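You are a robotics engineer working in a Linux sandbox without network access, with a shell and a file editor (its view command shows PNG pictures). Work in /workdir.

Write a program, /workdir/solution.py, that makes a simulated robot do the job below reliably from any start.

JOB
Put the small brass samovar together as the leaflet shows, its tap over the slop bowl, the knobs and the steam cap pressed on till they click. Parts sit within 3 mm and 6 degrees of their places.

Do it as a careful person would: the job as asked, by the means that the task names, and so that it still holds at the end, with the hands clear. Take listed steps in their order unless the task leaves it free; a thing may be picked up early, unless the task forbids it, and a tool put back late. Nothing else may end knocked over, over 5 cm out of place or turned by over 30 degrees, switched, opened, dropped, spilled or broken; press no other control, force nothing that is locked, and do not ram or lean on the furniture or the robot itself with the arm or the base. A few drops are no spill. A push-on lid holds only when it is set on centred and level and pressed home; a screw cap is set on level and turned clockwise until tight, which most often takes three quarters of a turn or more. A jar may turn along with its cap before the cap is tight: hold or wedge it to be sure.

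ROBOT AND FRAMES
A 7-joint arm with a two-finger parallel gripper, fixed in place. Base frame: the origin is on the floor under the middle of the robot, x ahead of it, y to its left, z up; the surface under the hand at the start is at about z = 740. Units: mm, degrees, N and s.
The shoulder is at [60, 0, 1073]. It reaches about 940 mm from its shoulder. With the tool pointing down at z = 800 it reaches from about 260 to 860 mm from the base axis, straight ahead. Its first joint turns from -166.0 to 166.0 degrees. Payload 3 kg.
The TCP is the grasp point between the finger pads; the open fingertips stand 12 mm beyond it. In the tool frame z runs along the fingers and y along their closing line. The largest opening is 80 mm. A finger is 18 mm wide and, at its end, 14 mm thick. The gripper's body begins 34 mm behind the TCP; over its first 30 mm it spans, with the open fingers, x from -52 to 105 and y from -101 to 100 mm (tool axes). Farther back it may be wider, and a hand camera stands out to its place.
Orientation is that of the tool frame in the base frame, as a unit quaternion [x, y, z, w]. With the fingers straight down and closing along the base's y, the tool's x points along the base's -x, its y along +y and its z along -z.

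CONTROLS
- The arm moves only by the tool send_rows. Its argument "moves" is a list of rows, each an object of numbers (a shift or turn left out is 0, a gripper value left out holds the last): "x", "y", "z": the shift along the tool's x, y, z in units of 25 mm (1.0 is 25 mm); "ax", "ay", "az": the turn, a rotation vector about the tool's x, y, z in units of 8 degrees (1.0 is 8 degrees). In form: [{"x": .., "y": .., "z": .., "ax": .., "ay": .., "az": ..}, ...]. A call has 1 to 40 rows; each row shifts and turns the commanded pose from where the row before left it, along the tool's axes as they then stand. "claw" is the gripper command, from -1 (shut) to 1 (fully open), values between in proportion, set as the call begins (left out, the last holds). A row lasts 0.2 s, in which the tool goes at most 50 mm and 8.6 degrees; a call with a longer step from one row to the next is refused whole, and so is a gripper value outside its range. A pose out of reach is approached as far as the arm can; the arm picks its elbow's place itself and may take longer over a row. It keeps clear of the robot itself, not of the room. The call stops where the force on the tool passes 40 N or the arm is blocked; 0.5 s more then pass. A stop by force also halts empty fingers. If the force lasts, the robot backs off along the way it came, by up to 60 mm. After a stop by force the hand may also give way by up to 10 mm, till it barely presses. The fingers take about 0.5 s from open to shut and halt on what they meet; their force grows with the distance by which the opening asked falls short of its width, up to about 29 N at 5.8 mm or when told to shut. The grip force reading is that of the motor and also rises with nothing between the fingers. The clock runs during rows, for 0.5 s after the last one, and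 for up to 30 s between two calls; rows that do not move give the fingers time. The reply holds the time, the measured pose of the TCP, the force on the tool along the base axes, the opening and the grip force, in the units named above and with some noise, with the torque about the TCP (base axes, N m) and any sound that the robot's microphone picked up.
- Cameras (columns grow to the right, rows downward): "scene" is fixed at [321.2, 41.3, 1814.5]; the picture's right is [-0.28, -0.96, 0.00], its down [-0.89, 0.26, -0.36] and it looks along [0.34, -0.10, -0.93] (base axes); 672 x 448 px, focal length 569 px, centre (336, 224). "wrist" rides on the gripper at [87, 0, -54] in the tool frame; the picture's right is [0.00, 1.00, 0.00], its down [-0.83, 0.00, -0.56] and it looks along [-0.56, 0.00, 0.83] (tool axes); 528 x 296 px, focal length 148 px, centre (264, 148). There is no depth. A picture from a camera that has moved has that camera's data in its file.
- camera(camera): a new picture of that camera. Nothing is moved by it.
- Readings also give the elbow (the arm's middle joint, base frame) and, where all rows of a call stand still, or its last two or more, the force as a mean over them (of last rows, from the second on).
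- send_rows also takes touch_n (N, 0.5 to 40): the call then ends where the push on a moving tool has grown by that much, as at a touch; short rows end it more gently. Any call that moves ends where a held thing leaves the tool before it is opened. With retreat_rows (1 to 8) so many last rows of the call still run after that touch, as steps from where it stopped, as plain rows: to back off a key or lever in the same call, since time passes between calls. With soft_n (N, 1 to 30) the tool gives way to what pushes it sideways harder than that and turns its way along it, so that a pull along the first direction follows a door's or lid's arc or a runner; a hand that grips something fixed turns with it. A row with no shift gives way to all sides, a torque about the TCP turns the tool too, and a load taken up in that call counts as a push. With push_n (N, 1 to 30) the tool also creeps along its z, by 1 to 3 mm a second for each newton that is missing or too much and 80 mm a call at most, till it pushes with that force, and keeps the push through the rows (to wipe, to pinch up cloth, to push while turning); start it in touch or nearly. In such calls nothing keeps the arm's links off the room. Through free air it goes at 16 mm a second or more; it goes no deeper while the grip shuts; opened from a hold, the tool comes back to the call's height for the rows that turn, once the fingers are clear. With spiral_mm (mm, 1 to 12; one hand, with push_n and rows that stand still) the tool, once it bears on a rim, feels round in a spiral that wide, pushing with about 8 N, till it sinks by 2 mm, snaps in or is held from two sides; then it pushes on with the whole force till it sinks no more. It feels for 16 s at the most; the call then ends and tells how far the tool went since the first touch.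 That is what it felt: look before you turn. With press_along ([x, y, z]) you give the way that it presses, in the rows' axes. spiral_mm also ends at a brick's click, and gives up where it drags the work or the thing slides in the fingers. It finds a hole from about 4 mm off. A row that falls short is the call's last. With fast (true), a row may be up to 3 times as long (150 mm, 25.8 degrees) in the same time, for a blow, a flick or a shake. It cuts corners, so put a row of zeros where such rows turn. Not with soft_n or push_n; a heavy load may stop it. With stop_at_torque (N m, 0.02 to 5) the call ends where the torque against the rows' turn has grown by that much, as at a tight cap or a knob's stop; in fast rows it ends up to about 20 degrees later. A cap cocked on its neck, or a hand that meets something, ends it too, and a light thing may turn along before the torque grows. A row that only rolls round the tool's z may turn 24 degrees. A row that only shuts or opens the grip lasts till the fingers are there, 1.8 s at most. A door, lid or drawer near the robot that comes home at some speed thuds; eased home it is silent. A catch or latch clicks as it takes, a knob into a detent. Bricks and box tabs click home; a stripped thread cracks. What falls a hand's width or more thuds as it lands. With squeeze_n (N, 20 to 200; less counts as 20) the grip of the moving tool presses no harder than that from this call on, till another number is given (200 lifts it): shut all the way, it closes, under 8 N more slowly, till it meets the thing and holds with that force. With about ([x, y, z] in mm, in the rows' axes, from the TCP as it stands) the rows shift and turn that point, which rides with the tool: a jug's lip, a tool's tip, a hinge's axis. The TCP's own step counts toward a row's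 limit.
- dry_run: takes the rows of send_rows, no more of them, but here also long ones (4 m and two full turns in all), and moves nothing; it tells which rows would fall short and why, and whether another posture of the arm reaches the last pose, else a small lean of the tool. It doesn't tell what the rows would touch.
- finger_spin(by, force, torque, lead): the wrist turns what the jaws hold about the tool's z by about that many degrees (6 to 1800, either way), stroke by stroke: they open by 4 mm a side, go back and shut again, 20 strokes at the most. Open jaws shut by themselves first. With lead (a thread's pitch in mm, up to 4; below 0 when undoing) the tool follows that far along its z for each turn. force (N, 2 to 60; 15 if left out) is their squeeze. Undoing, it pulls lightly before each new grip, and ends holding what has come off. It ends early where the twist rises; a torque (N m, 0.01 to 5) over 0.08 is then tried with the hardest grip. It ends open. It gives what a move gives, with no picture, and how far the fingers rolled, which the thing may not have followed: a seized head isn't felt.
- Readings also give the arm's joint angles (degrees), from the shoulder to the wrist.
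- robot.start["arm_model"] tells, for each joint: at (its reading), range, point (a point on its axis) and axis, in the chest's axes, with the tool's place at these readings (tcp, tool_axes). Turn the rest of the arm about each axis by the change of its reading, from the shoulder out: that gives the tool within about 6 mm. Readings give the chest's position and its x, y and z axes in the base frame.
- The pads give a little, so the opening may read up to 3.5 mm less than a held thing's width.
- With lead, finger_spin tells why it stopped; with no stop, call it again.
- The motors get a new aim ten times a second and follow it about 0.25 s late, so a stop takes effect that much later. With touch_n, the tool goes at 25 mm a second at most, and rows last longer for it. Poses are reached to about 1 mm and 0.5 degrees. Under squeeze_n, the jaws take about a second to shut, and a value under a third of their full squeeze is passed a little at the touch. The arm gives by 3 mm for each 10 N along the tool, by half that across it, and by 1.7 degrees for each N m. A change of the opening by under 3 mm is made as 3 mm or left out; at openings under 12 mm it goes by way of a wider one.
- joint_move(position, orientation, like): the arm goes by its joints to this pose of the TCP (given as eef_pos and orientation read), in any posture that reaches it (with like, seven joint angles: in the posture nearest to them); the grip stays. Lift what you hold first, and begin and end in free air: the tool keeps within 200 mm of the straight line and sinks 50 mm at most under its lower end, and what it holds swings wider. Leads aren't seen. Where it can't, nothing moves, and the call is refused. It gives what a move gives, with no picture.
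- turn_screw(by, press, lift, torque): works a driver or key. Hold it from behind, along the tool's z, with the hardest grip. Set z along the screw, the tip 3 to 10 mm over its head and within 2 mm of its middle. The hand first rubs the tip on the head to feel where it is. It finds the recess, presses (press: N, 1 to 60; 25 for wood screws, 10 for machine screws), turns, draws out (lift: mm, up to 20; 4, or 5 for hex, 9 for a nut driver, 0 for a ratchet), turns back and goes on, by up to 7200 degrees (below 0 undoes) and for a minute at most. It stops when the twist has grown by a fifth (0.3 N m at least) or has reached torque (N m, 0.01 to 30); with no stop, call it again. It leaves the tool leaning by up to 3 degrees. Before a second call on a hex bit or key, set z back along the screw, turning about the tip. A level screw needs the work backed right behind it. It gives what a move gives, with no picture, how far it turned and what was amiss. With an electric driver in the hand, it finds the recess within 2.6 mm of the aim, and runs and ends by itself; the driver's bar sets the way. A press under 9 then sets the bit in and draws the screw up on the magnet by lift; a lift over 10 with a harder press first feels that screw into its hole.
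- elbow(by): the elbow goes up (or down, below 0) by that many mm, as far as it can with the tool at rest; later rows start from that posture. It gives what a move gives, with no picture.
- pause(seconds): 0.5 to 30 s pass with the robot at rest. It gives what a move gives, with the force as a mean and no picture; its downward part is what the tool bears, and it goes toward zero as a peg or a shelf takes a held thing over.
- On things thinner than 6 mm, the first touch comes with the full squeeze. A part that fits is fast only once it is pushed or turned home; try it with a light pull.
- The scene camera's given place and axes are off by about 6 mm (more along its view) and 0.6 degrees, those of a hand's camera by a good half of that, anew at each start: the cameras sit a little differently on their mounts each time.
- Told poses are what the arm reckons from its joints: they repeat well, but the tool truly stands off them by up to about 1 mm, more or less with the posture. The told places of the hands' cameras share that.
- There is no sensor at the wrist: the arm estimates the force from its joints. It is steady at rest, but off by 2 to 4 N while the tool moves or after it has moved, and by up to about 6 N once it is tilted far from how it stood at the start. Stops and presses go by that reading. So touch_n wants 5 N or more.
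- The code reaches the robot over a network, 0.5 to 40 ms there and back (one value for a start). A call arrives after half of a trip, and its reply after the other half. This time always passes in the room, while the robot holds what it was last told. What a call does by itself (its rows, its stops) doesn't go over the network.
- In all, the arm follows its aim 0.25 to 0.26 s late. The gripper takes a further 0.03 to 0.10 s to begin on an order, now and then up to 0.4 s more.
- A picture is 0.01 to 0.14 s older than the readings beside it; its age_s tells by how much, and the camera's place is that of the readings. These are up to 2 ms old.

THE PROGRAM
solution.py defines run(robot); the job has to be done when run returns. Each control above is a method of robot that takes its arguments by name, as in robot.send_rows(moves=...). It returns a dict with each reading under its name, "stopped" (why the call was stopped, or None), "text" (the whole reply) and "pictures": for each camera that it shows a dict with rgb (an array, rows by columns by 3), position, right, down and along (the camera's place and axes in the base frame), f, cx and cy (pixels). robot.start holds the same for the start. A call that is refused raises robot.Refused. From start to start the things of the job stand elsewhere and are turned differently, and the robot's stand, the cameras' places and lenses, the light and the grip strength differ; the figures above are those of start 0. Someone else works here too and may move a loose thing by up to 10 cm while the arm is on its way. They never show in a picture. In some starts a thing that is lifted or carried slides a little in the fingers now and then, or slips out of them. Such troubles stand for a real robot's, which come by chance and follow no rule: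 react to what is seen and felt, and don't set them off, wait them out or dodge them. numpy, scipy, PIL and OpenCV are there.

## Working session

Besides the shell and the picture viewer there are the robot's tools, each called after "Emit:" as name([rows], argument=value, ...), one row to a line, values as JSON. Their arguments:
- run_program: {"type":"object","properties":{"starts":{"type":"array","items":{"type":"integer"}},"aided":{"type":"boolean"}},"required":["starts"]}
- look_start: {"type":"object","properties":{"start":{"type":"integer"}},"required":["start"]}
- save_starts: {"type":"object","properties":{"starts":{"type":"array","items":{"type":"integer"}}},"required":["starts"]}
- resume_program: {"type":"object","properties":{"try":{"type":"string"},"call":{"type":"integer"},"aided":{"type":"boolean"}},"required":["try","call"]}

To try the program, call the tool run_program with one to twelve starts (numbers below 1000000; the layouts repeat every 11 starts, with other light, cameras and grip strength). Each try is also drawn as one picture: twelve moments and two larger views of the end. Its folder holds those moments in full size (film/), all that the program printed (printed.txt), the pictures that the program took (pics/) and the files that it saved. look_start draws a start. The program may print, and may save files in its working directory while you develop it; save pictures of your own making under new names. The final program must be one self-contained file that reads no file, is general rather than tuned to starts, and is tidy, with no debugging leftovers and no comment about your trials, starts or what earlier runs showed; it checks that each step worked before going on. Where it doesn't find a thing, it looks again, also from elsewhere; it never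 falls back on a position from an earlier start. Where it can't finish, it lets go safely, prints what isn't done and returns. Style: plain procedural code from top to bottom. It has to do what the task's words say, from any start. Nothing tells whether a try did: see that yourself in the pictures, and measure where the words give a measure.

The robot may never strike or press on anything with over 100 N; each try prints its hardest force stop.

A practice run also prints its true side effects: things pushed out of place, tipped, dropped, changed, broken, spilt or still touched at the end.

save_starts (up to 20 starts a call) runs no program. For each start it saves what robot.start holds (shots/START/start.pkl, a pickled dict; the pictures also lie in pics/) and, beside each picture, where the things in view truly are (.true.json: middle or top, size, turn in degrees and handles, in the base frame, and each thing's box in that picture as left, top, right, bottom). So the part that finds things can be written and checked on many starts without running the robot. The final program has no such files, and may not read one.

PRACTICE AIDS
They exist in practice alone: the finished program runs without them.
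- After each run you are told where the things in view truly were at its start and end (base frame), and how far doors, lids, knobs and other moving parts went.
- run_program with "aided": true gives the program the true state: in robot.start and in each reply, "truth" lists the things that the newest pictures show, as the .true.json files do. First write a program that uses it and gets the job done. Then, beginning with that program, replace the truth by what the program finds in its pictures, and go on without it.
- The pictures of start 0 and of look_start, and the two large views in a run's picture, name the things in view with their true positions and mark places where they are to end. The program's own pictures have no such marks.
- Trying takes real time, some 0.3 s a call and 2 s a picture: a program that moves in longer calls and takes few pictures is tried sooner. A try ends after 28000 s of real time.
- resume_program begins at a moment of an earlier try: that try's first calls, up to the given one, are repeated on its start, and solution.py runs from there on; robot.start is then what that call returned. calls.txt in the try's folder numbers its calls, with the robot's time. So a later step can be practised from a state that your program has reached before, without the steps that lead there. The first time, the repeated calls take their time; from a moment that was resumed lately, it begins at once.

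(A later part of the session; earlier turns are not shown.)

```bash
cd /workdir; cat src/h_look.py src/i_take.py
```

```text
# ---------------------------------------------------------------- the leaflet

# How a part is held: the height of the grasp over its foot, the opening before, in and after the hold, and the
# turns of the hand against the part that its shape allows. Body and ring are held from inside.
Handling = namedtuple("Handling", "height before width after turns")
ANY = range(0, 360, 15)
HANDLING = {
    "ash cup": Handling(23, 56, 34.8, 48, ANY), "slop bowl": Handling(22, 78, 57, 70, ANY), "collar": Handling(38, 79, 58.5, 72, ANY),
    "grate": Handling(20, 32, 11.3, 18, ANY), "body": Handling(91, 56, 73.8, 60, ANY), "key": Handling(43, 46, 26.7, 38, (0, 180)),
    "tube": Handling(128, 60, 37.8, 50, ANY), "ring": Handling(23, 56, 72.6, 60, ANY),
    "lid": Handling(27, 62, 48, 58, [turn for turn in range(0, 360, 5) if 25 <= turn % 90 <= 65]),
    "steam cap": Handling(15, 36, 14.7, 24, ANY), "knob": Handling(19, 38, 17.3, 27, ANY), "second knob": Handling(19, 38, 17.3, 27, ANY),
    "crown": Handling(36, 79, 58, 72, ANY), "teapot": Handling(60, 66, 47, 62, (60, 75, 90, 105, 120, 240, 255, 270, 285, 300)),
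    "sieve": Handling(43, 66, 44, 60, ANY), "china lid": Handling(28, 36, 13.6, 30, ANY)}

# Where a part goes, in the leaflet's order: the part that centres it, its place in that part's frame,
# the height of its foot over the table, and how deep it goes in.
Seat = namedtuple("Seat", "guide offset height depth")
SEATS = {
    "ash cup": Seat("stand", (0, 0), 16, 10), "slop bowl": Seat("stand", BOWL_RING, 4, 4),
    "collar": Seat("stand", (0, 0), 16, 22), "grate": Seat("collar", (0, 0), 45, 15), "body": Seat("collar", (0, 0), 50, 18),
    "key": Seat("body", TAP, 76, 21), "tube": Seat("body", (0, 0), 53, 20), "ring": Seat("body", (0, 0), 139, 7),
    "lid": Seat("tube", (0, 0), 150, 40), "steam cap": Seat("lid", VENT, 161.5, 9), "knob": Seat("lid", PINS[0], 161.5, 10),
    "second knob": Seat("lid", PINS[1], 161.5, 10), "crown": Seat("lid", (0, 0), 176, 14),
    "teapot": Seat("crown", (0, 0), 206, 10), "sieve": Seat("teapot", (0, 0), 232, 30), "china lid": Seat("sieve", (0, 0), 265, 7)}
PRESSED = ("steam cap", "knob", "second knob")

# How far askew a part may sit before it is set in anew, and the steps after which earlier parts are looked at again.
ASKEW = {"body": 1.5, "key": 3.5, "lid": 2.2, "teapot": 3.0}
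REVIEWS = {"second knob": ("key", "lid"), "china lid": ("slop bowl", "key", "teapot", "china lid")}


def top_of(name, where):
    return carry(where, SURFACES[name])[:, 2].max()


def level(where, height=None):
    return pose((*where[:2, 3], where[2, 3] if height is None else height), yaw_of(where))


def seat_of(name):
    seat = SEATS[name]
    yaw = yaw_of(world["body" if name == "key" else "stand"])
    return pose((*carry(world[seat.guide], (*seat.offset, 0))[:2], TABLE + seat.height), yaw)


def sits_well(name, where, askew=4.5):
    off = inverse(seat_of(name)) @ where
    turned = 0 if name in ROUND else abs(wrapped(yaw_of(off), 180 if name == "key" else 360))
    aside = min(np.hypot(*off[:2, 3]), np.linalg.norm(where[:2, 3] - carry(world["stand"], (*SEATS[name].offset, 0))[:2]))
    return aside < 3 and abs(off[2, 3]) < 2.8 and tilt_of(off) < 5 and turned < askew


def over_seat(name, where, within):
    return "stand" in world and SEATS[name].guide in world and apart(level(where, 0), level(seat_of(name), 0)) < within


# ---------------------------------------------------------------- looking for parts

LOOKOUTS = [(560, -280), (560, 0), (560, 280), (770, 280), (780, 0), (770, -280)]
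OUTSKIRTS = [(620, -520), (400, -400), (380, -130), (380, 130), (400, 400), (620, 520)]


def survey(robot):
    """Look over the table, find how the camera sits on the hand, and find every part."""
    views = []
    for x, y in LOOKOUTS:
        move(robot, pose((x, y, TABLE + 230)), claw=1.0)
        views.append(look(robot))
    arm["mount"] = fit_mount(views, rough_mount(views[:3]))
    room["tint"] = table_tint(views[1])
    for view in views:
        add_colours(view, room["tint"])
    for least in (0.65, 0.55, 0.45):
        wanted = [name for name in MODELS if name not in world and name != "key"]
        world.update(find_upright(views, wanted, everything_but(), least))
        if least == 0.65 or len(wanted) > 5:
            arm["mount"] = fit_mount(views, arm["mount"], everything_but("key block"))
    if "key block" in world:
        world["key"] = raised(world["key block"], 6)
    room["backdrop"] = find_backdrop(views)


def viewpoint(hand, heights):
    """The nearest hand pose to this one that is in reach and clear of everything."""
    hand = hand.copy()
    for _ in range(40):
        clear = raised(hand, max(0, 15 - clearance(heights, hand, hand_points(80))))
        if stretch(clear) < 700:
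            break
        hand[:2, 3] *= 0.985
    return clear


def look_from(robot, hand):
    travel(robot, viewpoint(hand, height_map(obstacles(), 12)))
    raise_elbow(robot)
    return look(robot)


def look_round(robot, name, spot):
    """Close views of a part at a spot, from the three sides from which it is seen best."""
    heights, sides = height_map(obstacles(), 12), []
    for turn in range(-90, 151, 30):
        hand = viewpoint(pose(spot, bearing_of(spot) + turn) @ pose((20, 0, 25 + EXTENTS[name] / 2)), heights)
        eye = {"camera": hand @ pose(CAMERA), "hand": None}
        sides.append((apart(hand, pose(spot)) + 300 * hidden(eye, np.array([spot]), everything_but(name))[0], turn, hand))
    three = min((three for three in combinations(sides, 3) if np.diff([turn for _, turn, _ in three]).min() >= 60),
                key=lambda three: sum(cost for cost, _, _ in three) - min(three[2][1] - three[0][1], 210) / 4)
    return [look_from(robot, hand) for _, _, hand in three]


def foot_first(name, where, last):
    """The pose of a part. The tube's ends look alike: its foot is the lower one, or the one nearer its last place."""
    if name != "tube":
        return where
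    ends = [where, where @ pose((0, 0, top_of(name, np.eye(4))), 0, 180)]
    return min(ends, key=lambda end: (tilt_of(end) > 110, 0 if last is None else apart(end, last)))


def inspect(robot, name, rough):
    """Find how a part lies near a rough pose: on the table, on the samovar or in its seat. Tells whether it is there."""
    spot, others = middle_of(name, rough)[:3, 3], everything_but(name)
    world[name] = rough
    views = look_round(robot, name, spot)
    guesses = guesses_at(views, name, upright_stances(name) + tipped_stances(name, 20), spot, others)
    if over_seat(name, rough, 60):
        guesses += [raised(seat_of(name), share * SEATS[name].depth) for share in (0, 0.5, 1)]
    score, where = best_fit(views, name, guesses, others)
    say('inspect', name, 'at', spot, '%.2f' % score, AXIS(where), TRUTH.get(NAMES[name]))
    if score > 0.45:
        world[name] = foot_first(name, where, rough)
    return score > 0.45


def search_for(robot, name):
    """Find a part that isn't where it was: look round its last place, then all over the table."""
    last = world.pop(name, None)
    spots = [] if last is None else [last[:2, 3] + offset for offset in ((10, 0), (-40, 90), (-40, -90))]
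    stances = upright_stances(name) + (tipped_stances(name, 60) if name in SEATS else [])
    views, inspected = [], []
    for count, (x, y) in enumerate(spots + LOOKOUTS + OUTSKIRTS):
        views = views[-3:] + [look_from(robot, pose((x, y, TABLE + 190), bearing_of((x, y)) / 2))]
        if count == 0:
            continue
        frees = [unexplained(view, everything_but()) for view in views]
        found = candidates(views, frees, name, stances, everything_but())
        say('search', name, [(round(float(s), 2), AXIS(w)) for s, w in found[:3]])
        if name not in SEATS and found and found[0][0] > 0.55:
            world[name] = found[0][1]
            return True
        likely = [where for score, where in found[:3] if score > 0.3 and name in SEATS]
        if count == 2 and spots and name in SEATS and over_seat(name, last, 60):
            likely.append(seat_of(name))
        for where in likely:
            if all(apart(middle_of(name, where), place) > 25 for place in inspected):
                inspected.append(middle_of(name, where))
                if inspect(robot, name, foot_first(name, where, last)):
                    return True
                del world[name]
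    return False


def find_again(robot, name):
    """Search for a thing, and take what stands on it to have gone along."""
    in_block = "key" in world and "key block" in world and apart(world["key"], raised(world["key block"], 6)) < 10
    if in_block and name in ("key", "key block"):
        name, riders = "key block", ["key"]
    else:
        riders = list(built) if name == "stand" else []
    last = world.get(name)
    riding = {rider: inverse(last) @ world.pop(rider) for rider in riders}
    found = search_for(robot, name)
    if riders:
        world.setdefault(name, last)
        world.update({rider: world[name] @ where for rider, where in riding.items()})
    return found


def gone_from(view):
    """The loose things at whose places a view shows the bare table."""
    gone = []
    for name, where in everything_but("key", *built):
        mask, inside = silhouette(view, name, where)
        seen = mask & view["clear"] & view["plain"]
        if inside * seen.sum() > 0.7 * mask.sum() > 40 and view["thing"][seen].mean() < 0.25:
            gone.append(name)
    return gone


def fit_standing(views, name, where, span):
    """A part's pose and match, taking it to stand as it is thought to unless the pictures clearly say otherwise."""
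    others, pivot = everything_but(name), middle_of(name, where)
    turning = 4 * (name not in ROUND or tilt_of(where) > 10)
    motion, match = locate(views, [(name, where)], (span, span, 0, 0, 0, turning), pivot, others)
    where = motion @ where
    loose, better = refine(views, name, where, (2, 2, 2, 4, 4, turning), others, motion @ pivot, reach=4)
    say('  fit', name, 'match %.2f' % match, 'loose %.2f' % better, vec(inverse(where) @ loose))
    if better > match + 0.06 and (abs(loose - where)[2, 3] > 2.5 or tilt_of(inverse(where) @ loose) > 3 + 60 / EXTENTS[name]):
        return loose, better
    return where, match


def sight(views, name, span):
    """Fit a loose part, which may be off by a span, to close views. Tells whether it is there."""
    others, where = everything_but(name), world[name]
    if name not in ROUND and span > 2 and tilt_of(where) < 10:
        where = locate(views, [(name, where)], (span, span, 0, 0, 0, 0), level(where), others)[0] @ where
        where = best_turn(views, name, where, others, range(0, 180 if name == "key" else 360, 4))
    where, match = fit_standing(views, name, where, span)
    shape = overlap(views[-1], views[-1]["clear"], name, where)[0]
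    say('sight', name, P(where), 'match %.2f shape %.2f' % (match, shape), ERR(name, where))
    if match < 0.2 or shape < 0.4:
        return False
    world[name] = where
    return True


# ---------------------------------------------------------------- taking a part

# A grip: the hand's pose in the part's frame, the opening before, in and after the hold, and the turn about
# the vertical with which the part is then set in its seat (None if it has to be put down and taken anew).
Grip = namedtuple("Grip", "hold before width after spin")


def grasp_height(name, pitch):
    """How high over a standing part's foot the TCP is when a hand that leans so far holds it."""
    return HANDLING[name].height - 12 + 12 * np.cos(np.radians(pitch)) + 9 * np.sin(np.radians(abs(pitch)))


def top_grips(name):
    """The grips on a part that stands, each with what it costs to set the part in its seat with it."""
    how, seat = HANDLING[name], seat_of(name)
    maps, points = seat_maps(name), hand_points(how.after)
    spins = ANY if name in ROUND else (0, 180) if name == "key" else (0,)
    for pitch in (0, 4, 8, 12, 16, 20, 24, 28, 32, 38, 44, 50, -8, -16, -24, -32, -40):
        height = grasp_height(name, pitch)
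        placing = {turn: awkwardness(seat @ pose((0, 0, height + 2), turn, pitch), points, maps, SEATS[name].depth + 45)
                   for turn in {(turn + spin) % 360 for turn in how.turns for spin in spins}}
        for turn in how.turns:
            spin = min(spins, key=lambda spin: placing[(turn + spin) % 360])
            yield placing[(turn + spin) % 360], Grip(pose((0, 0, height), turn, pitch), *how[1:4], spin)


def seat_maps(name):
    return [height_map(everything_but(name, SEATS[name].guide), margin) for margin in (2, 10)]


def pad_contact(name, hold):
    """The width at which the pads take a part with this hold, and how far off their middle they touch it."""
    x, y, z = carry(inverse(hold), SURFACES[name]).T
    on_pads = (abs(x) < 8) & (z > -11) & (z < 4) & (abs(y) < 30.5)
    half = abs(y[on_pads]).max(initial=0)
    if half < 5 or z.max() > 30 or ((abs(x) < 10) & (z > -13) & (abs(abs(y) - half - 4) < 3.2)).any():
        return 0, np.inf
    touching = on_pads & (abs(y) > half - 0.4)
    return 2 * half, np.hypot(x[touching].mean(), z[touching].mean() + 2)


def standing_pose(name, grip):
    """The hand's pose over the origin that rests a held part on the table, as nearly upright as the hand allows.
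    Gives it with the tilt that the part is left with."""
    leans = np.arange(-88, 89, 2)
    heights = -lowest_points(carry(inverse(grip.hold), SURFACES[name]), leans)
    tilts = np.degrees(np.arccos(np.clip(lowest_points(grip.hold[None, 2, :3], leans), -1, 1)))
    tilts[heights + lowest_points(gripper_points(grip.after), leans) < 1] = np.inf
    best = np.argmin(tilts + abs(leans) / 100)
    return pose((0, 0, TABLE + heights[best]), 0, leans[best]), tilts[best]


def side_grips(name):
    """The grips across the axis of a tipped part, with the closing line level, each with what it costs to go on:
    the key is then put straight into the tap, and anything else is stood up on the table."""
    where, maps = world[name], seat_maps(name)
    own, floor = height_map([(name, where)], 2), max(carry(where, SURFACES[name])[:, 2].min(), TABLE)
    direction = np.degrees(np.arctan2(where[1, 2], where[0, 2]))
    yaws = range(0, 360, 45) if tilt_of(where) > 172 else (direction, direction + 180)
    heights = np.arange(top_of(name, np.eye(4)) + 6, 32 if name == "key" else -8, -5 if name == "tube" else -2)
    for yaw, lean, height in product(yaws, range(-64, 33, 4), heights):
        hand = pose(carry(where, (0, 0, height)), yaw, lean)
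        hand = raised(hand, max(0, floor + 1.5 - carry(hand, gripper_points(0))[:, 2].min()))
        width, off = pad_contact(name, inverse(where) @ hand)
        spare = 10 if name == "teapot" else 18
        if off > 9.5 or headroom(own, carry(hand, gripper_points(width + spare))) < 1:
            continue
        grip = Grip(inverse(where) @ hand, width + spare, width, width + 10, None)
        if name == "key":
            for spin in (0, 180):
                goal = raised(seat_of(name), 2) @ pose(yaw=spin) @ grip.hold
                yield (off / 4) ** 2 + awkwardness(goal, gripper_points(grip.after), maps, 60), grip._replace(spin=spin)
        else:
            down, tilt = standing_pose(name, grip)
            unsteady = max(tilt - (5 if name == "tube" else 10), 0)
            yield (off / 4) ** 2 + tilt / 12 + unsteady / 4 + (tilt_of(down) ** 2 + lean ** 2) / 1500, grip


def fetching_grips(name):
    """The grips with which a standing part can at least be fetched from a far or tight spot; the ring by its wall."""
    how = HANDLING[name]
    for turn, pitch in product(how.turns, range(-60, 61, 4)):
        hold = pose((0, 0, grasp_height(name, pitch)), turn, pitch)
        yield 0.0, Grip(hold, how.before, how.width, how.after, None)
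        for side in (-51.5, 51.5) if name == "ring" else ():
            yield 1.0, Grip(pose((0, 0, -7)) @ hold @ pose((0, side, 0)), 26, 6, 22, None)


def rescue_grips(name):
    """The grips from any side with which a tipped part can at least be moved out of a tight spot."""
    where = world[name]
    own, floor = height_map([(name, where)], 1), max(carry(where, SURFACES[name])[:, 2].min(), TABLE)
    direction = np.degrees(np.arctan2(where[1, 2], where[0, 2]))
    middle = carry(where, (0, 0, top_of(name, np.eye(4)) / 2))
    for square, lean, lift in product(range(0, 360, 90), range(-48, 49, 12), (0, 5)):
        hand = pose(middle, direction + square, lean)
        hand = raised(hand, lift + max(0, floor + 1.5 - carry(hand, gripper_points(0))[:, 2].min()))
        width, off = pad_contact(name, inverse(where) @ hand)
        for skew, spare in product(range(-30, 31, 10), (8, 16)):
            askew = pose(hand[:3, 3], direction + square + skew, lean)
            before = pad_contact(name, inverse(where) @ askew)[0] + spare
            if off < 9.5 and before > width and headroom(own, carry(askew, gripper_points(before))) > 1:
                yield (off / 4) ** 2 + (skew / 12) ** 2 + 12 / spare, Grip(inverse(where) @ askew, before, width, width + 10, None)


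def tipped(name):
    return tilt_of(world[name]) > 25


def plan(robot, name, grips):
    """The best of the grips, given with their costs, with which a part can be taken, or None."""
    where = world[name]
    beside = everything_but(name, SEATS[name].guide if over_seat(name, where, 12) else name)
    maps, options = [height_map(beside, margin) for margin in (4, 14)], []
    for cost, grip in grips:
        if cost < np.inf:
            options.append((cost + awkwardness(where @ grip.hold, gripper_points(grip.before), maps, 70), grip))
    options = sorted((option for option in options if option[0] < np.inf), key=lambda option: option[0])
    say('plan', name, len(options), [('%.2f' % cost, P(where @ grip.hold), grip.spin, round(grip.width, 1)) for cost, grip in options[:1]])
    spread = [options[k][1] for k in (0, 1, 2, 4, 8, 15, 25, 40, 60, 90, 130, 200) if k < len(options)]
    return next((grip for grip in spread if in_reach(robot, where @ grip.hold)), None)


def edge_on(key):
    """The hand pose from which the key's bow is seen along its faces, which shows best how it is turned."""
    middle = bearing_of(key[:3, 3]) + 20
    return pose(carry(key, (0, 0, 38)), middle + wrapped(yaw_of(key) + 90 - middle, 180)) @ pose((40, 0, 45))


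def pick_up(robot, name):
    """Take a part; whether that worked shows in held."""
    if tipped(name):
        grip = plan(robot, name, side_grips(name)) or plan(robot, name, rescue_grips(name))
    else:
        grip = plan(robot, name, top_grips(name)) or plan(robot, name, fetching_grips(name))
    if grip is None:
        find_again(robot, name)
        return
    over = max(top_of(name, world[name]) + 24 - (world[name] @ grip.hold)[2, 3], 24)
    above, planned = raised(world[name] @ grip.hold, over + 45), world[name]
    views = [look_from(robot, edge_on(planned))] if name == "key" else []
    travel(robot, above, claw=claw(grip.before))
    raise_elbow(robot)
    views.append(look(robot))
    gone = gone_from(views[-1]) or ([] if sight(views, name, 6) else [name])
    if gone:
        say('GONE', gone)
        find_again(robot, gone[0])
        return
    if Rotation.from_matrix((inverse(planned) @ world[name])[:3, :3]).magnitude() > np.radians(8):
        return
    move(robot, raised(world[name] @ grip.hold, over), step=15.0)
    planned = world[name]
    if not sight([*views, look(robot)], name, 2) or apart(planned, world[name]) > 3:
        return
    goal = world[name] @ grip.hold
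    move(robot, raised(goal, over - 6), step=6.0)
    move(robot, goal, step=4.0, touch_n=9)
    if arm["hand"][2, 3] < goal[2, 3] + 3:
        if set_fingers(robot, 80 if grip.before < grip.width else 0) and abs(arm["opening"] - grip.width) < 3.5:
            turning = name not in ROUND or tipped(name)
            where, match = refine([look(robot)], name, world[name], (1, 1, 0, 0, 0, turning), everything_but(name),
                                  middle_of(name, world[name]))
            held.update(name=name, pose=inverse(arm["hand"]) @ where, grip=grip._replace(width=arm["opening"]))
            say('gripped', name, arm["opening"], 'match %.2f' % match, vec(held["pose"] @ grip.hold), ERR(name, where))
            move(robot, raised(arm["aim"], 25 if name == "key" else 8), step=6.0)
            if not held:
                find_again(robot, name)
            return
        say('MISSED', name, arm["opening"], grip.width)
        set_fingers(robot, grip.before)
    move(robot, raised(arm["aim"], over), step=10.0)
    find_again(robot, name)


def let_go(robot):
    """Open the fingers and lift them clear of the part."""
    name, opening = held["name"], held["grip"].after
    held.clear()
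    set_fingers(robot, opening)
    sunk = top_of(name, world[name]) - carry(arm["hand"], gripper_points(opening))[:, 2].min()
    move(robot, at_height(arm["aim"], arm["hand"][2, 3] + max(sunk + 10, 10)), step=6.0)


def put_down(robot):
    """Stand the held part on a free spot of the table, as nearly upright as the hand allows, and see how it ends up."""
    name, points = held["name"], hand_points(held["grip"].after)
    down = standing_pose(name, held["grip"]._replace(hold=inverse(held["pose"])))[0]
    maps, options = [height_map(obstacles(), margin) for margin in (4, 14)], []
    room_round = cv2.distanceTransform(np.uint8(maps[0] <= TABLE), cv2.DIST_L2, 5) * MAP_CELL
    for spot in product(range(440, 761, 40), range(-400, 401, 40)):
        cost = (np.linalg.norm(spot - arm["hand"][:2, 3]) + 6 * max(0, 140 - room_round[cells(np.array([spot]))][0])) / 150
        for yaw in range(0, 360, 30):
            hand = pose((*spot, 0), yaw) @ down
            options.append((cost + awkwardness(raised(hand, 3), points, maps, 70), hand))
    options = sorted((option for option in options if option[0] < np.inf), key=lambda option: option[0])
    goal = next((hand for _, hand in options[:240:12] if in_reach(robot, hand)), None)
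    say('put down', name, goal is not None and (P(goal), 'tilt %.0f' % tilt_of(goal @ held["pose"])))
    if goal is not None:
        travel(robot, raised(goal, 20), step=20.0)
        if held and check_hold(look(robot)):
            goal = raised(goal, TABLE - carry(goal @ held["pose"], SURFACES[name])[:, 2].min())
    if held:
        move(robot, at_height(arm["aim"], TABLE + 12) if goal is None else raised(goal, -1.5), step=2.5, touch_n=6)
    if held:
        let_go(robot)
        travel(robot, pose((*world[name][:2, 3], top_of(name, world[name]) + 80), yaw_of(arm["hand"])), claw=1.0)
        if inspect(robot, name, world[name]):
            return
    set_fingers(robot, 80)
    find_again(robot, name)
```

```bash
cd /workdir; cat src/j_job.py; cat devtail.py; cat mk.sh
```

```text
# ---------------------------------------------------------------- setting a part in its seat

# Where a part is tried in turn, ahead of and to the left of its seat as the hand sees it.
TRIES = [(0, 0), (0, 0), (-1.2, 0), (1.2, 0), (0, 1.2), (0, -1.2), (-1.4, 1.4), (-1.4, -1.4), (1.4, 1.4), (1.4, -1.4)]


def check_hold(view):
    """See how the held part lies in the fingers now. Tells whether it was seen there.
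    One picture says little about distance, so a part that has slid is taken to have gone mostly along the fingers."""
    name, hand = held["name"], arm["hand"]
    motion, match = locate([view], [(name, world[name])], (4, 0, 13, 0, 0, 0), hand, obstacles())
    tilting, better = locate([view], [(name, world[name])], (4, 0, 13, 0, 14, 0), hand, obstacles())
    say('held', name, (inverse(hand) @ motion @ hand)[[0, 2], 3], 'match %.2f' % match, vec(inverse(hand) @ tilting @ hand)[[0, 2, 4]], '%.2f' % better)
    if better > max(match + 0.06, 0.38) and tilt_of(tilting) > 3 + 60 / EXTENTS[name]:
        say('TILTED')
        motion, match = tilting, better
    shift, ray = (motion @ hand - hand)[:3, 3], unit((hand - view["camera"])[:3, 3])
    across = shift - ray * (shift @ ray)
    if np.linalg.norm(across) > 1.5:
        say('SLID')
        likely = shift - 0.8 * ray * (shift @ hand[:3, 0]) / (ray @ hand[:3, 0])
    else:
        likely = 0.5 * across + 0.1 * (shift - across)
    if match > 0.15:
        world[name] = pose(likely - shift) @ motion @ world[name]
        if name in ("body", "teapot"):
            turned = best_turn([view], name, world[name], obstacles(), range(-12, 13))
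            say('turned in hand', vec(inverse(world[name]) @ turned)[5])
            world[name] = refine([view], name, turned, (0, 0, 0, 0, 0, 2), obstacles())[0]
        held["pose"] = inverse(hand) @ world[name]
    return match > 0.15


def follow_lid(views):
    """See how the lid is turned now, by its pins and the parts that are pressed onto them."""
    riders = [(name, pose((*SEATS[name].offset, SEATS[name].height - SEATS["lid"].height))) for name in PRESSED if name in built]
    others = everything_but("lid", *dict(riders))
    where = best_turn(views, "lid", world["lid"], others, range(-14, 15), riders)
    things = [("lid", where), *((name, where @ place) for name, place in riders)]
    motion, match = shift_onto_edges(views, things, (1, 1, 0, 0, 0, 3), level(where), others)
    say('lid', vec(inverse(world["lid"]) @ motion @ where)[[0, 1, 5]], 'match %.2f' % match, ERR("lid", motion @ where))
    if match > 0.2:
        world.update((name, motion @ place) for name, place in things)


def check_samovar(view, guide):
    """See where the samovar stands now, and the part of it that guides the next. Tells whether they were seen."""
    names = ["stand", "body"] if "body" in built else ["stand"]
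    pivot = world["stand"]
    motion, match = locate([view], [(name, world[name]) for name in names], (4, 4, 0, 0, 0, 2.5), pivot, everything_but(*names))
    say('stack', vec(inverse(pivot) @ motion @ pivot)[[0, 1, 5]], 'match %.2f' % match)
    if match > 0.22 and apart(motion @ pivot, pivot) > 2:
        for name in ("stand", *built):
            world[name] = motion @ world[name]
    elif match > 0.22 and "body" not in built:
        world["stand"] = pose((motion @ pivot)[:3, 3], yaw_of(pivot) + yaw_of(motion) / 2)
    if guide == "stand":
        return match > 0.25
    where = world[guide]
    motion, close = locate([view], [(guide, where)], (3, 3, 0, 0, 0, 2 * (guide not in ROUND)), level(where), everything_but(guide))
    say('guide', guide, vec(inverse(where) @ motion @ where)[[0, 1, 5]], 'match %.2f' % close, ERR(guide, motion @ where))
    in_sight, whole = (len(visible_edges(view, guide, where, others)[0]) for others in (everything_but(guide), ()))
    say('  in sight %.2f' % (in_sight / whole))
    if close > 0.2 and in_sight > 0.3 * whole:
        world[guide] = motion @ where
        if guide == "lid":
            follow_lid([view])
    return max(match, close) > 0.22


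def press(robot, goal):
    """Press straight down, a little harder each time, till the part clicks; but only lightly while it may be on a rim."""
    for _ in range(14):
        short = arm["hand"][2, 3] - goal[2, 3]
        if arm["clicked"] or arm["push"] > (30 if short < 4.5 else 10) or short < -3:
            break
        move(robot, raised(arm["aim"], -2), step=2.1)
    say('pressed', arm["clicked"], arm["push"], (arm["hand"] - goal)[:3, 3])
    move(robot, at_height(arm["aim"], arm["hand"][2, 3]), step=2.5)


def lower(robot, name, entry):
    """Lower the held part into its seat at the entry pose, easing it towards the stand's axis once it is in.
    It stops just short of the bottom, for a push there would turn the parts below."""
    depth, goal = SEATS[name].depth, entry @ inverse(held["pose"])
    move(robot, raised(goal, depth + 7), raised(goal, depth + 2), step=4.0)
    if name in PRESSED:
        move(robot, raised(goal, 3), step=2.0, touch_n=8)
        if held and (arm["clicked"] or arm["hand"][2, 3] < goal[2, 3] + depth - 3):
            press(robot, goal)
        return arm["clicked"] or arm["hand"][2, 3] < goal[2, 3] + 3
    off_axis = (world["stand"] - entry)[:2, 3] * (SEATS[name].offset == (0, 0) and name != "ring")
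    centred = pose((*off_axis * min(1, 0.9 / max(np.linalg.norm(off_axis), 0.1)), 1.4)) @ goal
    move(robot, raised(goal, max(depth - 5, 0)), centred, step=2.5, touch_n=8)
    return arm["hand"][2, 3] < goal[2, 3] + min(3.5, depth - 1.2)


def set_in(robot, name):
    """Carry the held part to its seat and set it in, a little to each side if it lands on the rim."""
    seat, spin = SEATS[name], pose(yaw=held["grip"].spin)
    for dx, dy in TRIES:
        hover = raised(seat_of(name) @ spin @ inverse(held["pose"]), seat.depth + 14)
        if tilt_of(inverse(hover) @ arm["hand"]) > 30:
            travel(robot, hover, step=20.0)
        elif np.linalg.norm((hover - arm["hand"])[:2, 3]) > 12:
            move(robot, *route(hover), step=20.0, halts=False)
            raise_elbow(robot)
        else:
            move(robot, at_height(arm["aim"], hover[2, 3]), hover, step=6.0)
        if not held:
            return False
        view, aside = look(robot), level(hover)[:3, :3] @ (dx - 0.5 * (name in PRESSED), dy, 0)
        if apart(arm["hand"], hover) > 6 or not check_hold(view):
            continue
        if not check_samovar(view, seat.guide):
            find_again(robot, "stand")
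        elif lower(robot, name, pose(aside) @ seat_of(name) @ spin) and held:
            say('lowered', (dx, dy), vec(inverse(seat_of(name)) @ world[name])[:3], arm["push"])
            return True
        say('SHORT', (dx, dy), vec(inverse(seat_of(name)) @ world[name])[:3], arm["push"])
        if not held:
            return False
    return False


def check_seat(robot, name, views):
    """See how a part sits in its seat, from more sides if it seems amiss, and look for it if it isn't there."""
    rough = where = world[name]
    if name == "teapot" or name == "key" and len(views) > 1:
        where = best_turn(views, name, where, everything_but(name), range(-60, 61, 2))
    world[name], match = fit_standing(views, name, where, 2)
    if name == "lid":
        follow_lid(views)
    say('placed' if len(views) == 1 else 'review', name, vec(inverse(seat_of(name)) @ world[name]), 'match %.2f' % match, ERR(name, world[name]))
    if not (match > 0.18 and sits_well(name, world[name], 180) or inspect(robot, name, rough)):
        find_again(robot, name)


def put_in_place(robot, name):
    """Set the held part in its seat, let go and see how it sits."""
    if set_in(robot, name):
        let_go(robot)
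        world[name] = level(world[name], seat_of(name)[2, 3])
        move(robot, at_height(arm["aim"], top_of(name, world[name]) + 45), step=12.0, claw=claw(50 if name in PRESSED else 80))
        if not arm["clicked"]:
            check_seat(robot, name, [look(robot)])
    elif held:
        say('WOULD NOT GO IN', name, P(world[name]))
        put_down(robot)
    else:
        say('DROPPED', name, name in world and P(world[name]))
        set_fingers(robot, 80)
        find_again(robot, name)


def press_home(robot, name):
    """Press a part that sits on its pin home with the shut fingers. Tells whether it clicked."""
    top = top_of(name, world[name]) + 12
    on_top = pose((*world[name][:2, 3], top_of(name, seat_of(name)) + 12), bearing_of(world[name][:3, 3]))
    travel(robot, at_height(on_top, top + 25), claw=-1.0)
    move(robot, at_height(on_top, top + 6), step=4.0)
    move(robot, on_top, step=2.0, touch_n=8)
    press(robot, on_top)
    move(robot, at_height(arm["aim"], top + 40), step=6.0)
    set_fingers(robot, 80)
    return arm["clicked"]


# ---------------------------------------------------------------- the job

def install(robot, name):
    """Get a part into its place, from wherever it is or falls. Tells whether it sits there.
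    A push fit that has come to lie on the samovar goes back to the table first, where its stance is plain to see."""
    arm["clicked"] = False
    for attempt in range(12):
        if name not in world and not find_again(robot, name):
            return False
        if name in PRESSED:
            on_pin = over_seat(name, world[name], 3) and tilt_of(world[name]) < 20 and top_of(name, world[name]) > TABLE + 160
            if arm["clicked"] or on_pin and press_home(robot, name):
                world[name] = seat_of(name)
                return True
            if on_pin and not (inspect(robot, name, world[name]) or find_again(robot, name)):
                return False
        elif sits_well(name, world[name], ASKEW[name] if name in ASKEW and attempt < 4 else 4.5):
            return True
        if over_seat(name, world[name], 10): say('RESEAT', name)
        astray = name in PRESSED and top_of(name, world[name]) > TABLE + 50
        pick_up(robot, name)
        if held and (astray or held["grip"].spin is None):
            put_down(robot)
        elif held:
            put_in_place(robot, name)
    return False


def review(robot, name):
    """Look round a part that was set in its seat earlier, and put it right if it has been disturbed since."""
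    if name not in built:
        return
    views = look_round(robot, name, middle_of(name, world[name])[:3, 3])
    if name == "key":
        views.append(look_from(robot, edge_on(world[name])))
    check_seat(robot, name, views)
    if name not in world or not sits_well(name, world[name]):
        say('AMISS', name)
        built.remove(name)
        if install(robot, name):
            built.append(name)


def run(robot):
    arm["mount"] = np.eye(4)
    note(robot.start)
    arm["aim"] = arm["hand"]
    survey(robot)
    say('survey', vec(arm["mount"]), [name for name in MODELS if name not in world])
    if "stand" in world or search_for(robot, "stand"):
        for name in SEATS:
            if not install(robot, name):
                break
            built.append(name)
            for earlier in REVIEWS.get(name, ()):
                review(robot, earlier)
    travel(robot, pose((450, 0, TABLE + 330)), claw=1.0)
    if len(built) < len(SEATS):
        print("Not done:", ", ".join(name for name in SEATS if name not in built))

# ---------------------------------------------------------------- development logging
import pickle, time, sys, traceback
np.set_printoptions(precision=1, suppress=True, linewidth=170)
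LOG = []; TRUTH = {}; CALLS = [0]; LAST = ['']
NAMES={'stand':'samovar stand','slop bowl':'slop bowl','ash cup':'ash cup','collar':'draught collar','grate':'fire grate','body':'samovar body','tube':'fire tube','key':'tap key','ring':'rim ring','lid':'brass lid','crown':'samovar crown','teapot':'flowered teapot','sieve':'leaf sieve','china lid':'china lid','knob':'lid knob','second knob':'lid knob','steam cap':'steam cap'}
OUT = open('trace.txt', 'w')
def say(*a): print(f'[{CALLS[0]}]', *a, file=OUT, flush=True)
def P(T): return f'{T[:3,3]} yaw {yaw_of(T):.0f} tilt {tilt_of(T):.0f}'
def AXIS(T): return f'{T[:3,3].round(1)} t{tilt_of(T):.0f} d{np.degrees(np.arctan2(T[1,2],T[0,2])):.0f}'
def vec(M): return np.array([*M[:3,3],*Rotation.from_matrix(M[:3,:3]).as_rotvec(degrees=True)])
def ERR(n, T):
    ts = TRUTH.get(NAMES.get(n), [])
    if not ts: return ''
    U = min((pose((*t['centre'][:2],t['foot_top_z'][0]),t['yaw']+90)@pose(({'stand':36.3,'body':26}.get(n,0),0,0)) for t in ts), key=lambda U: apart(U, T))
    return f"err {(T-U)[:3,3]}" + ('' if n in ROUND else f' {wrapped(yaw_of(T)-yaw_of(U)):.1f}')
class Logged:
    def __init__(s, robot): s.r = robot; s.Refused = robot.Refused; s.start = robot.start; s.keep(robot.start)
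    def keep(s, r):
        t = r.get('truth')
        if t:
            t = t['things'] if isinstance(t, dict) else t
            for n in {x['name'] for x in t}: TRUTH[n] = [x for x in t if x['name'] == n]
    def __getattr__(s, name):
        f = getattr(s.r, name)
        def call(**kw):
            r = f(**kw); CALLS[0] += 1; s.keep(r)
            who = '/'.join(fr.name for fr in traceback.extract_stack()[:-1] if fr.name not in ('run', '<module>', 'move', 'look') and fr.filename == call.__code__.co_filename)
            if name == 'camera':
                p = dict(r['pictures'][kw['camera']]); p['rgb'] = cv2.imencode('.png', np.asarray(p['rgb'], np.uint8))[1]
                p.update(cam=kw['camera'], hand=arm['hand'], opening=arm['opening'], tag=who, call=CALLS[0], truth=r.get('truth'), mount=arm.get('mount'), world=dict(world), built=list(built), tint=room.get('tint'))
                LOG.append(p); print(f'   [{CALLS[0]}] picture {len(LOG)-1} {who}', file=OUT)
            elif name != 'dry_run':
                extra = [l for l in r['text'].split('\n') if not l.startswith(('time', 'eef_pos', 'orientation', 'force', 'wrist_torque', 'grip_width', 'finger_force', 'joint angles', 'elbow', 'chest', 'joints allow', 'stops so far', 'stopped in', 'mean force')) and l.strip()]
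                print(f"   [{CALLS[0]}] {who} {name[:5]}", {k: round(v, 2) for k, v in kw.items() if k not in ('moves', 'position', 'orientation', 'like')} or '', 't', r['time'], r['eef_pos'], 'F', r['force'], 'w', r['grip_width'], r['finger_force'], 'q', [round(x) for x in r['joint angles']], ('STOP ' + r['stopped'][:90]) if r['stopped'] else '', extra or '', file=OUT, flush=True)
            return r
        return call
_run = run
def run(robot):
    t = time.process_time()
    try: _run(Logged(robot))
    except Exception:
        say(traceback.format_exc()); raise
    finally:
        pickle.dump(LOG, open('log.pkl', 'wb')); pickle.dump(room, open('room.pkl', 'wb')); say('END built', len(built), 'pictures', len(LOG), 'cpu', round(time.process_time() - t))
#!/bin/bash
# usage: mk.sh [extra files]  -> solution.py with dev logging
cd /workdir; cat src/[a-z]_*.py "$@" devtail.py > solution.py; python3 -c "import ast;ast.parse(open('solution.py').read())"
```

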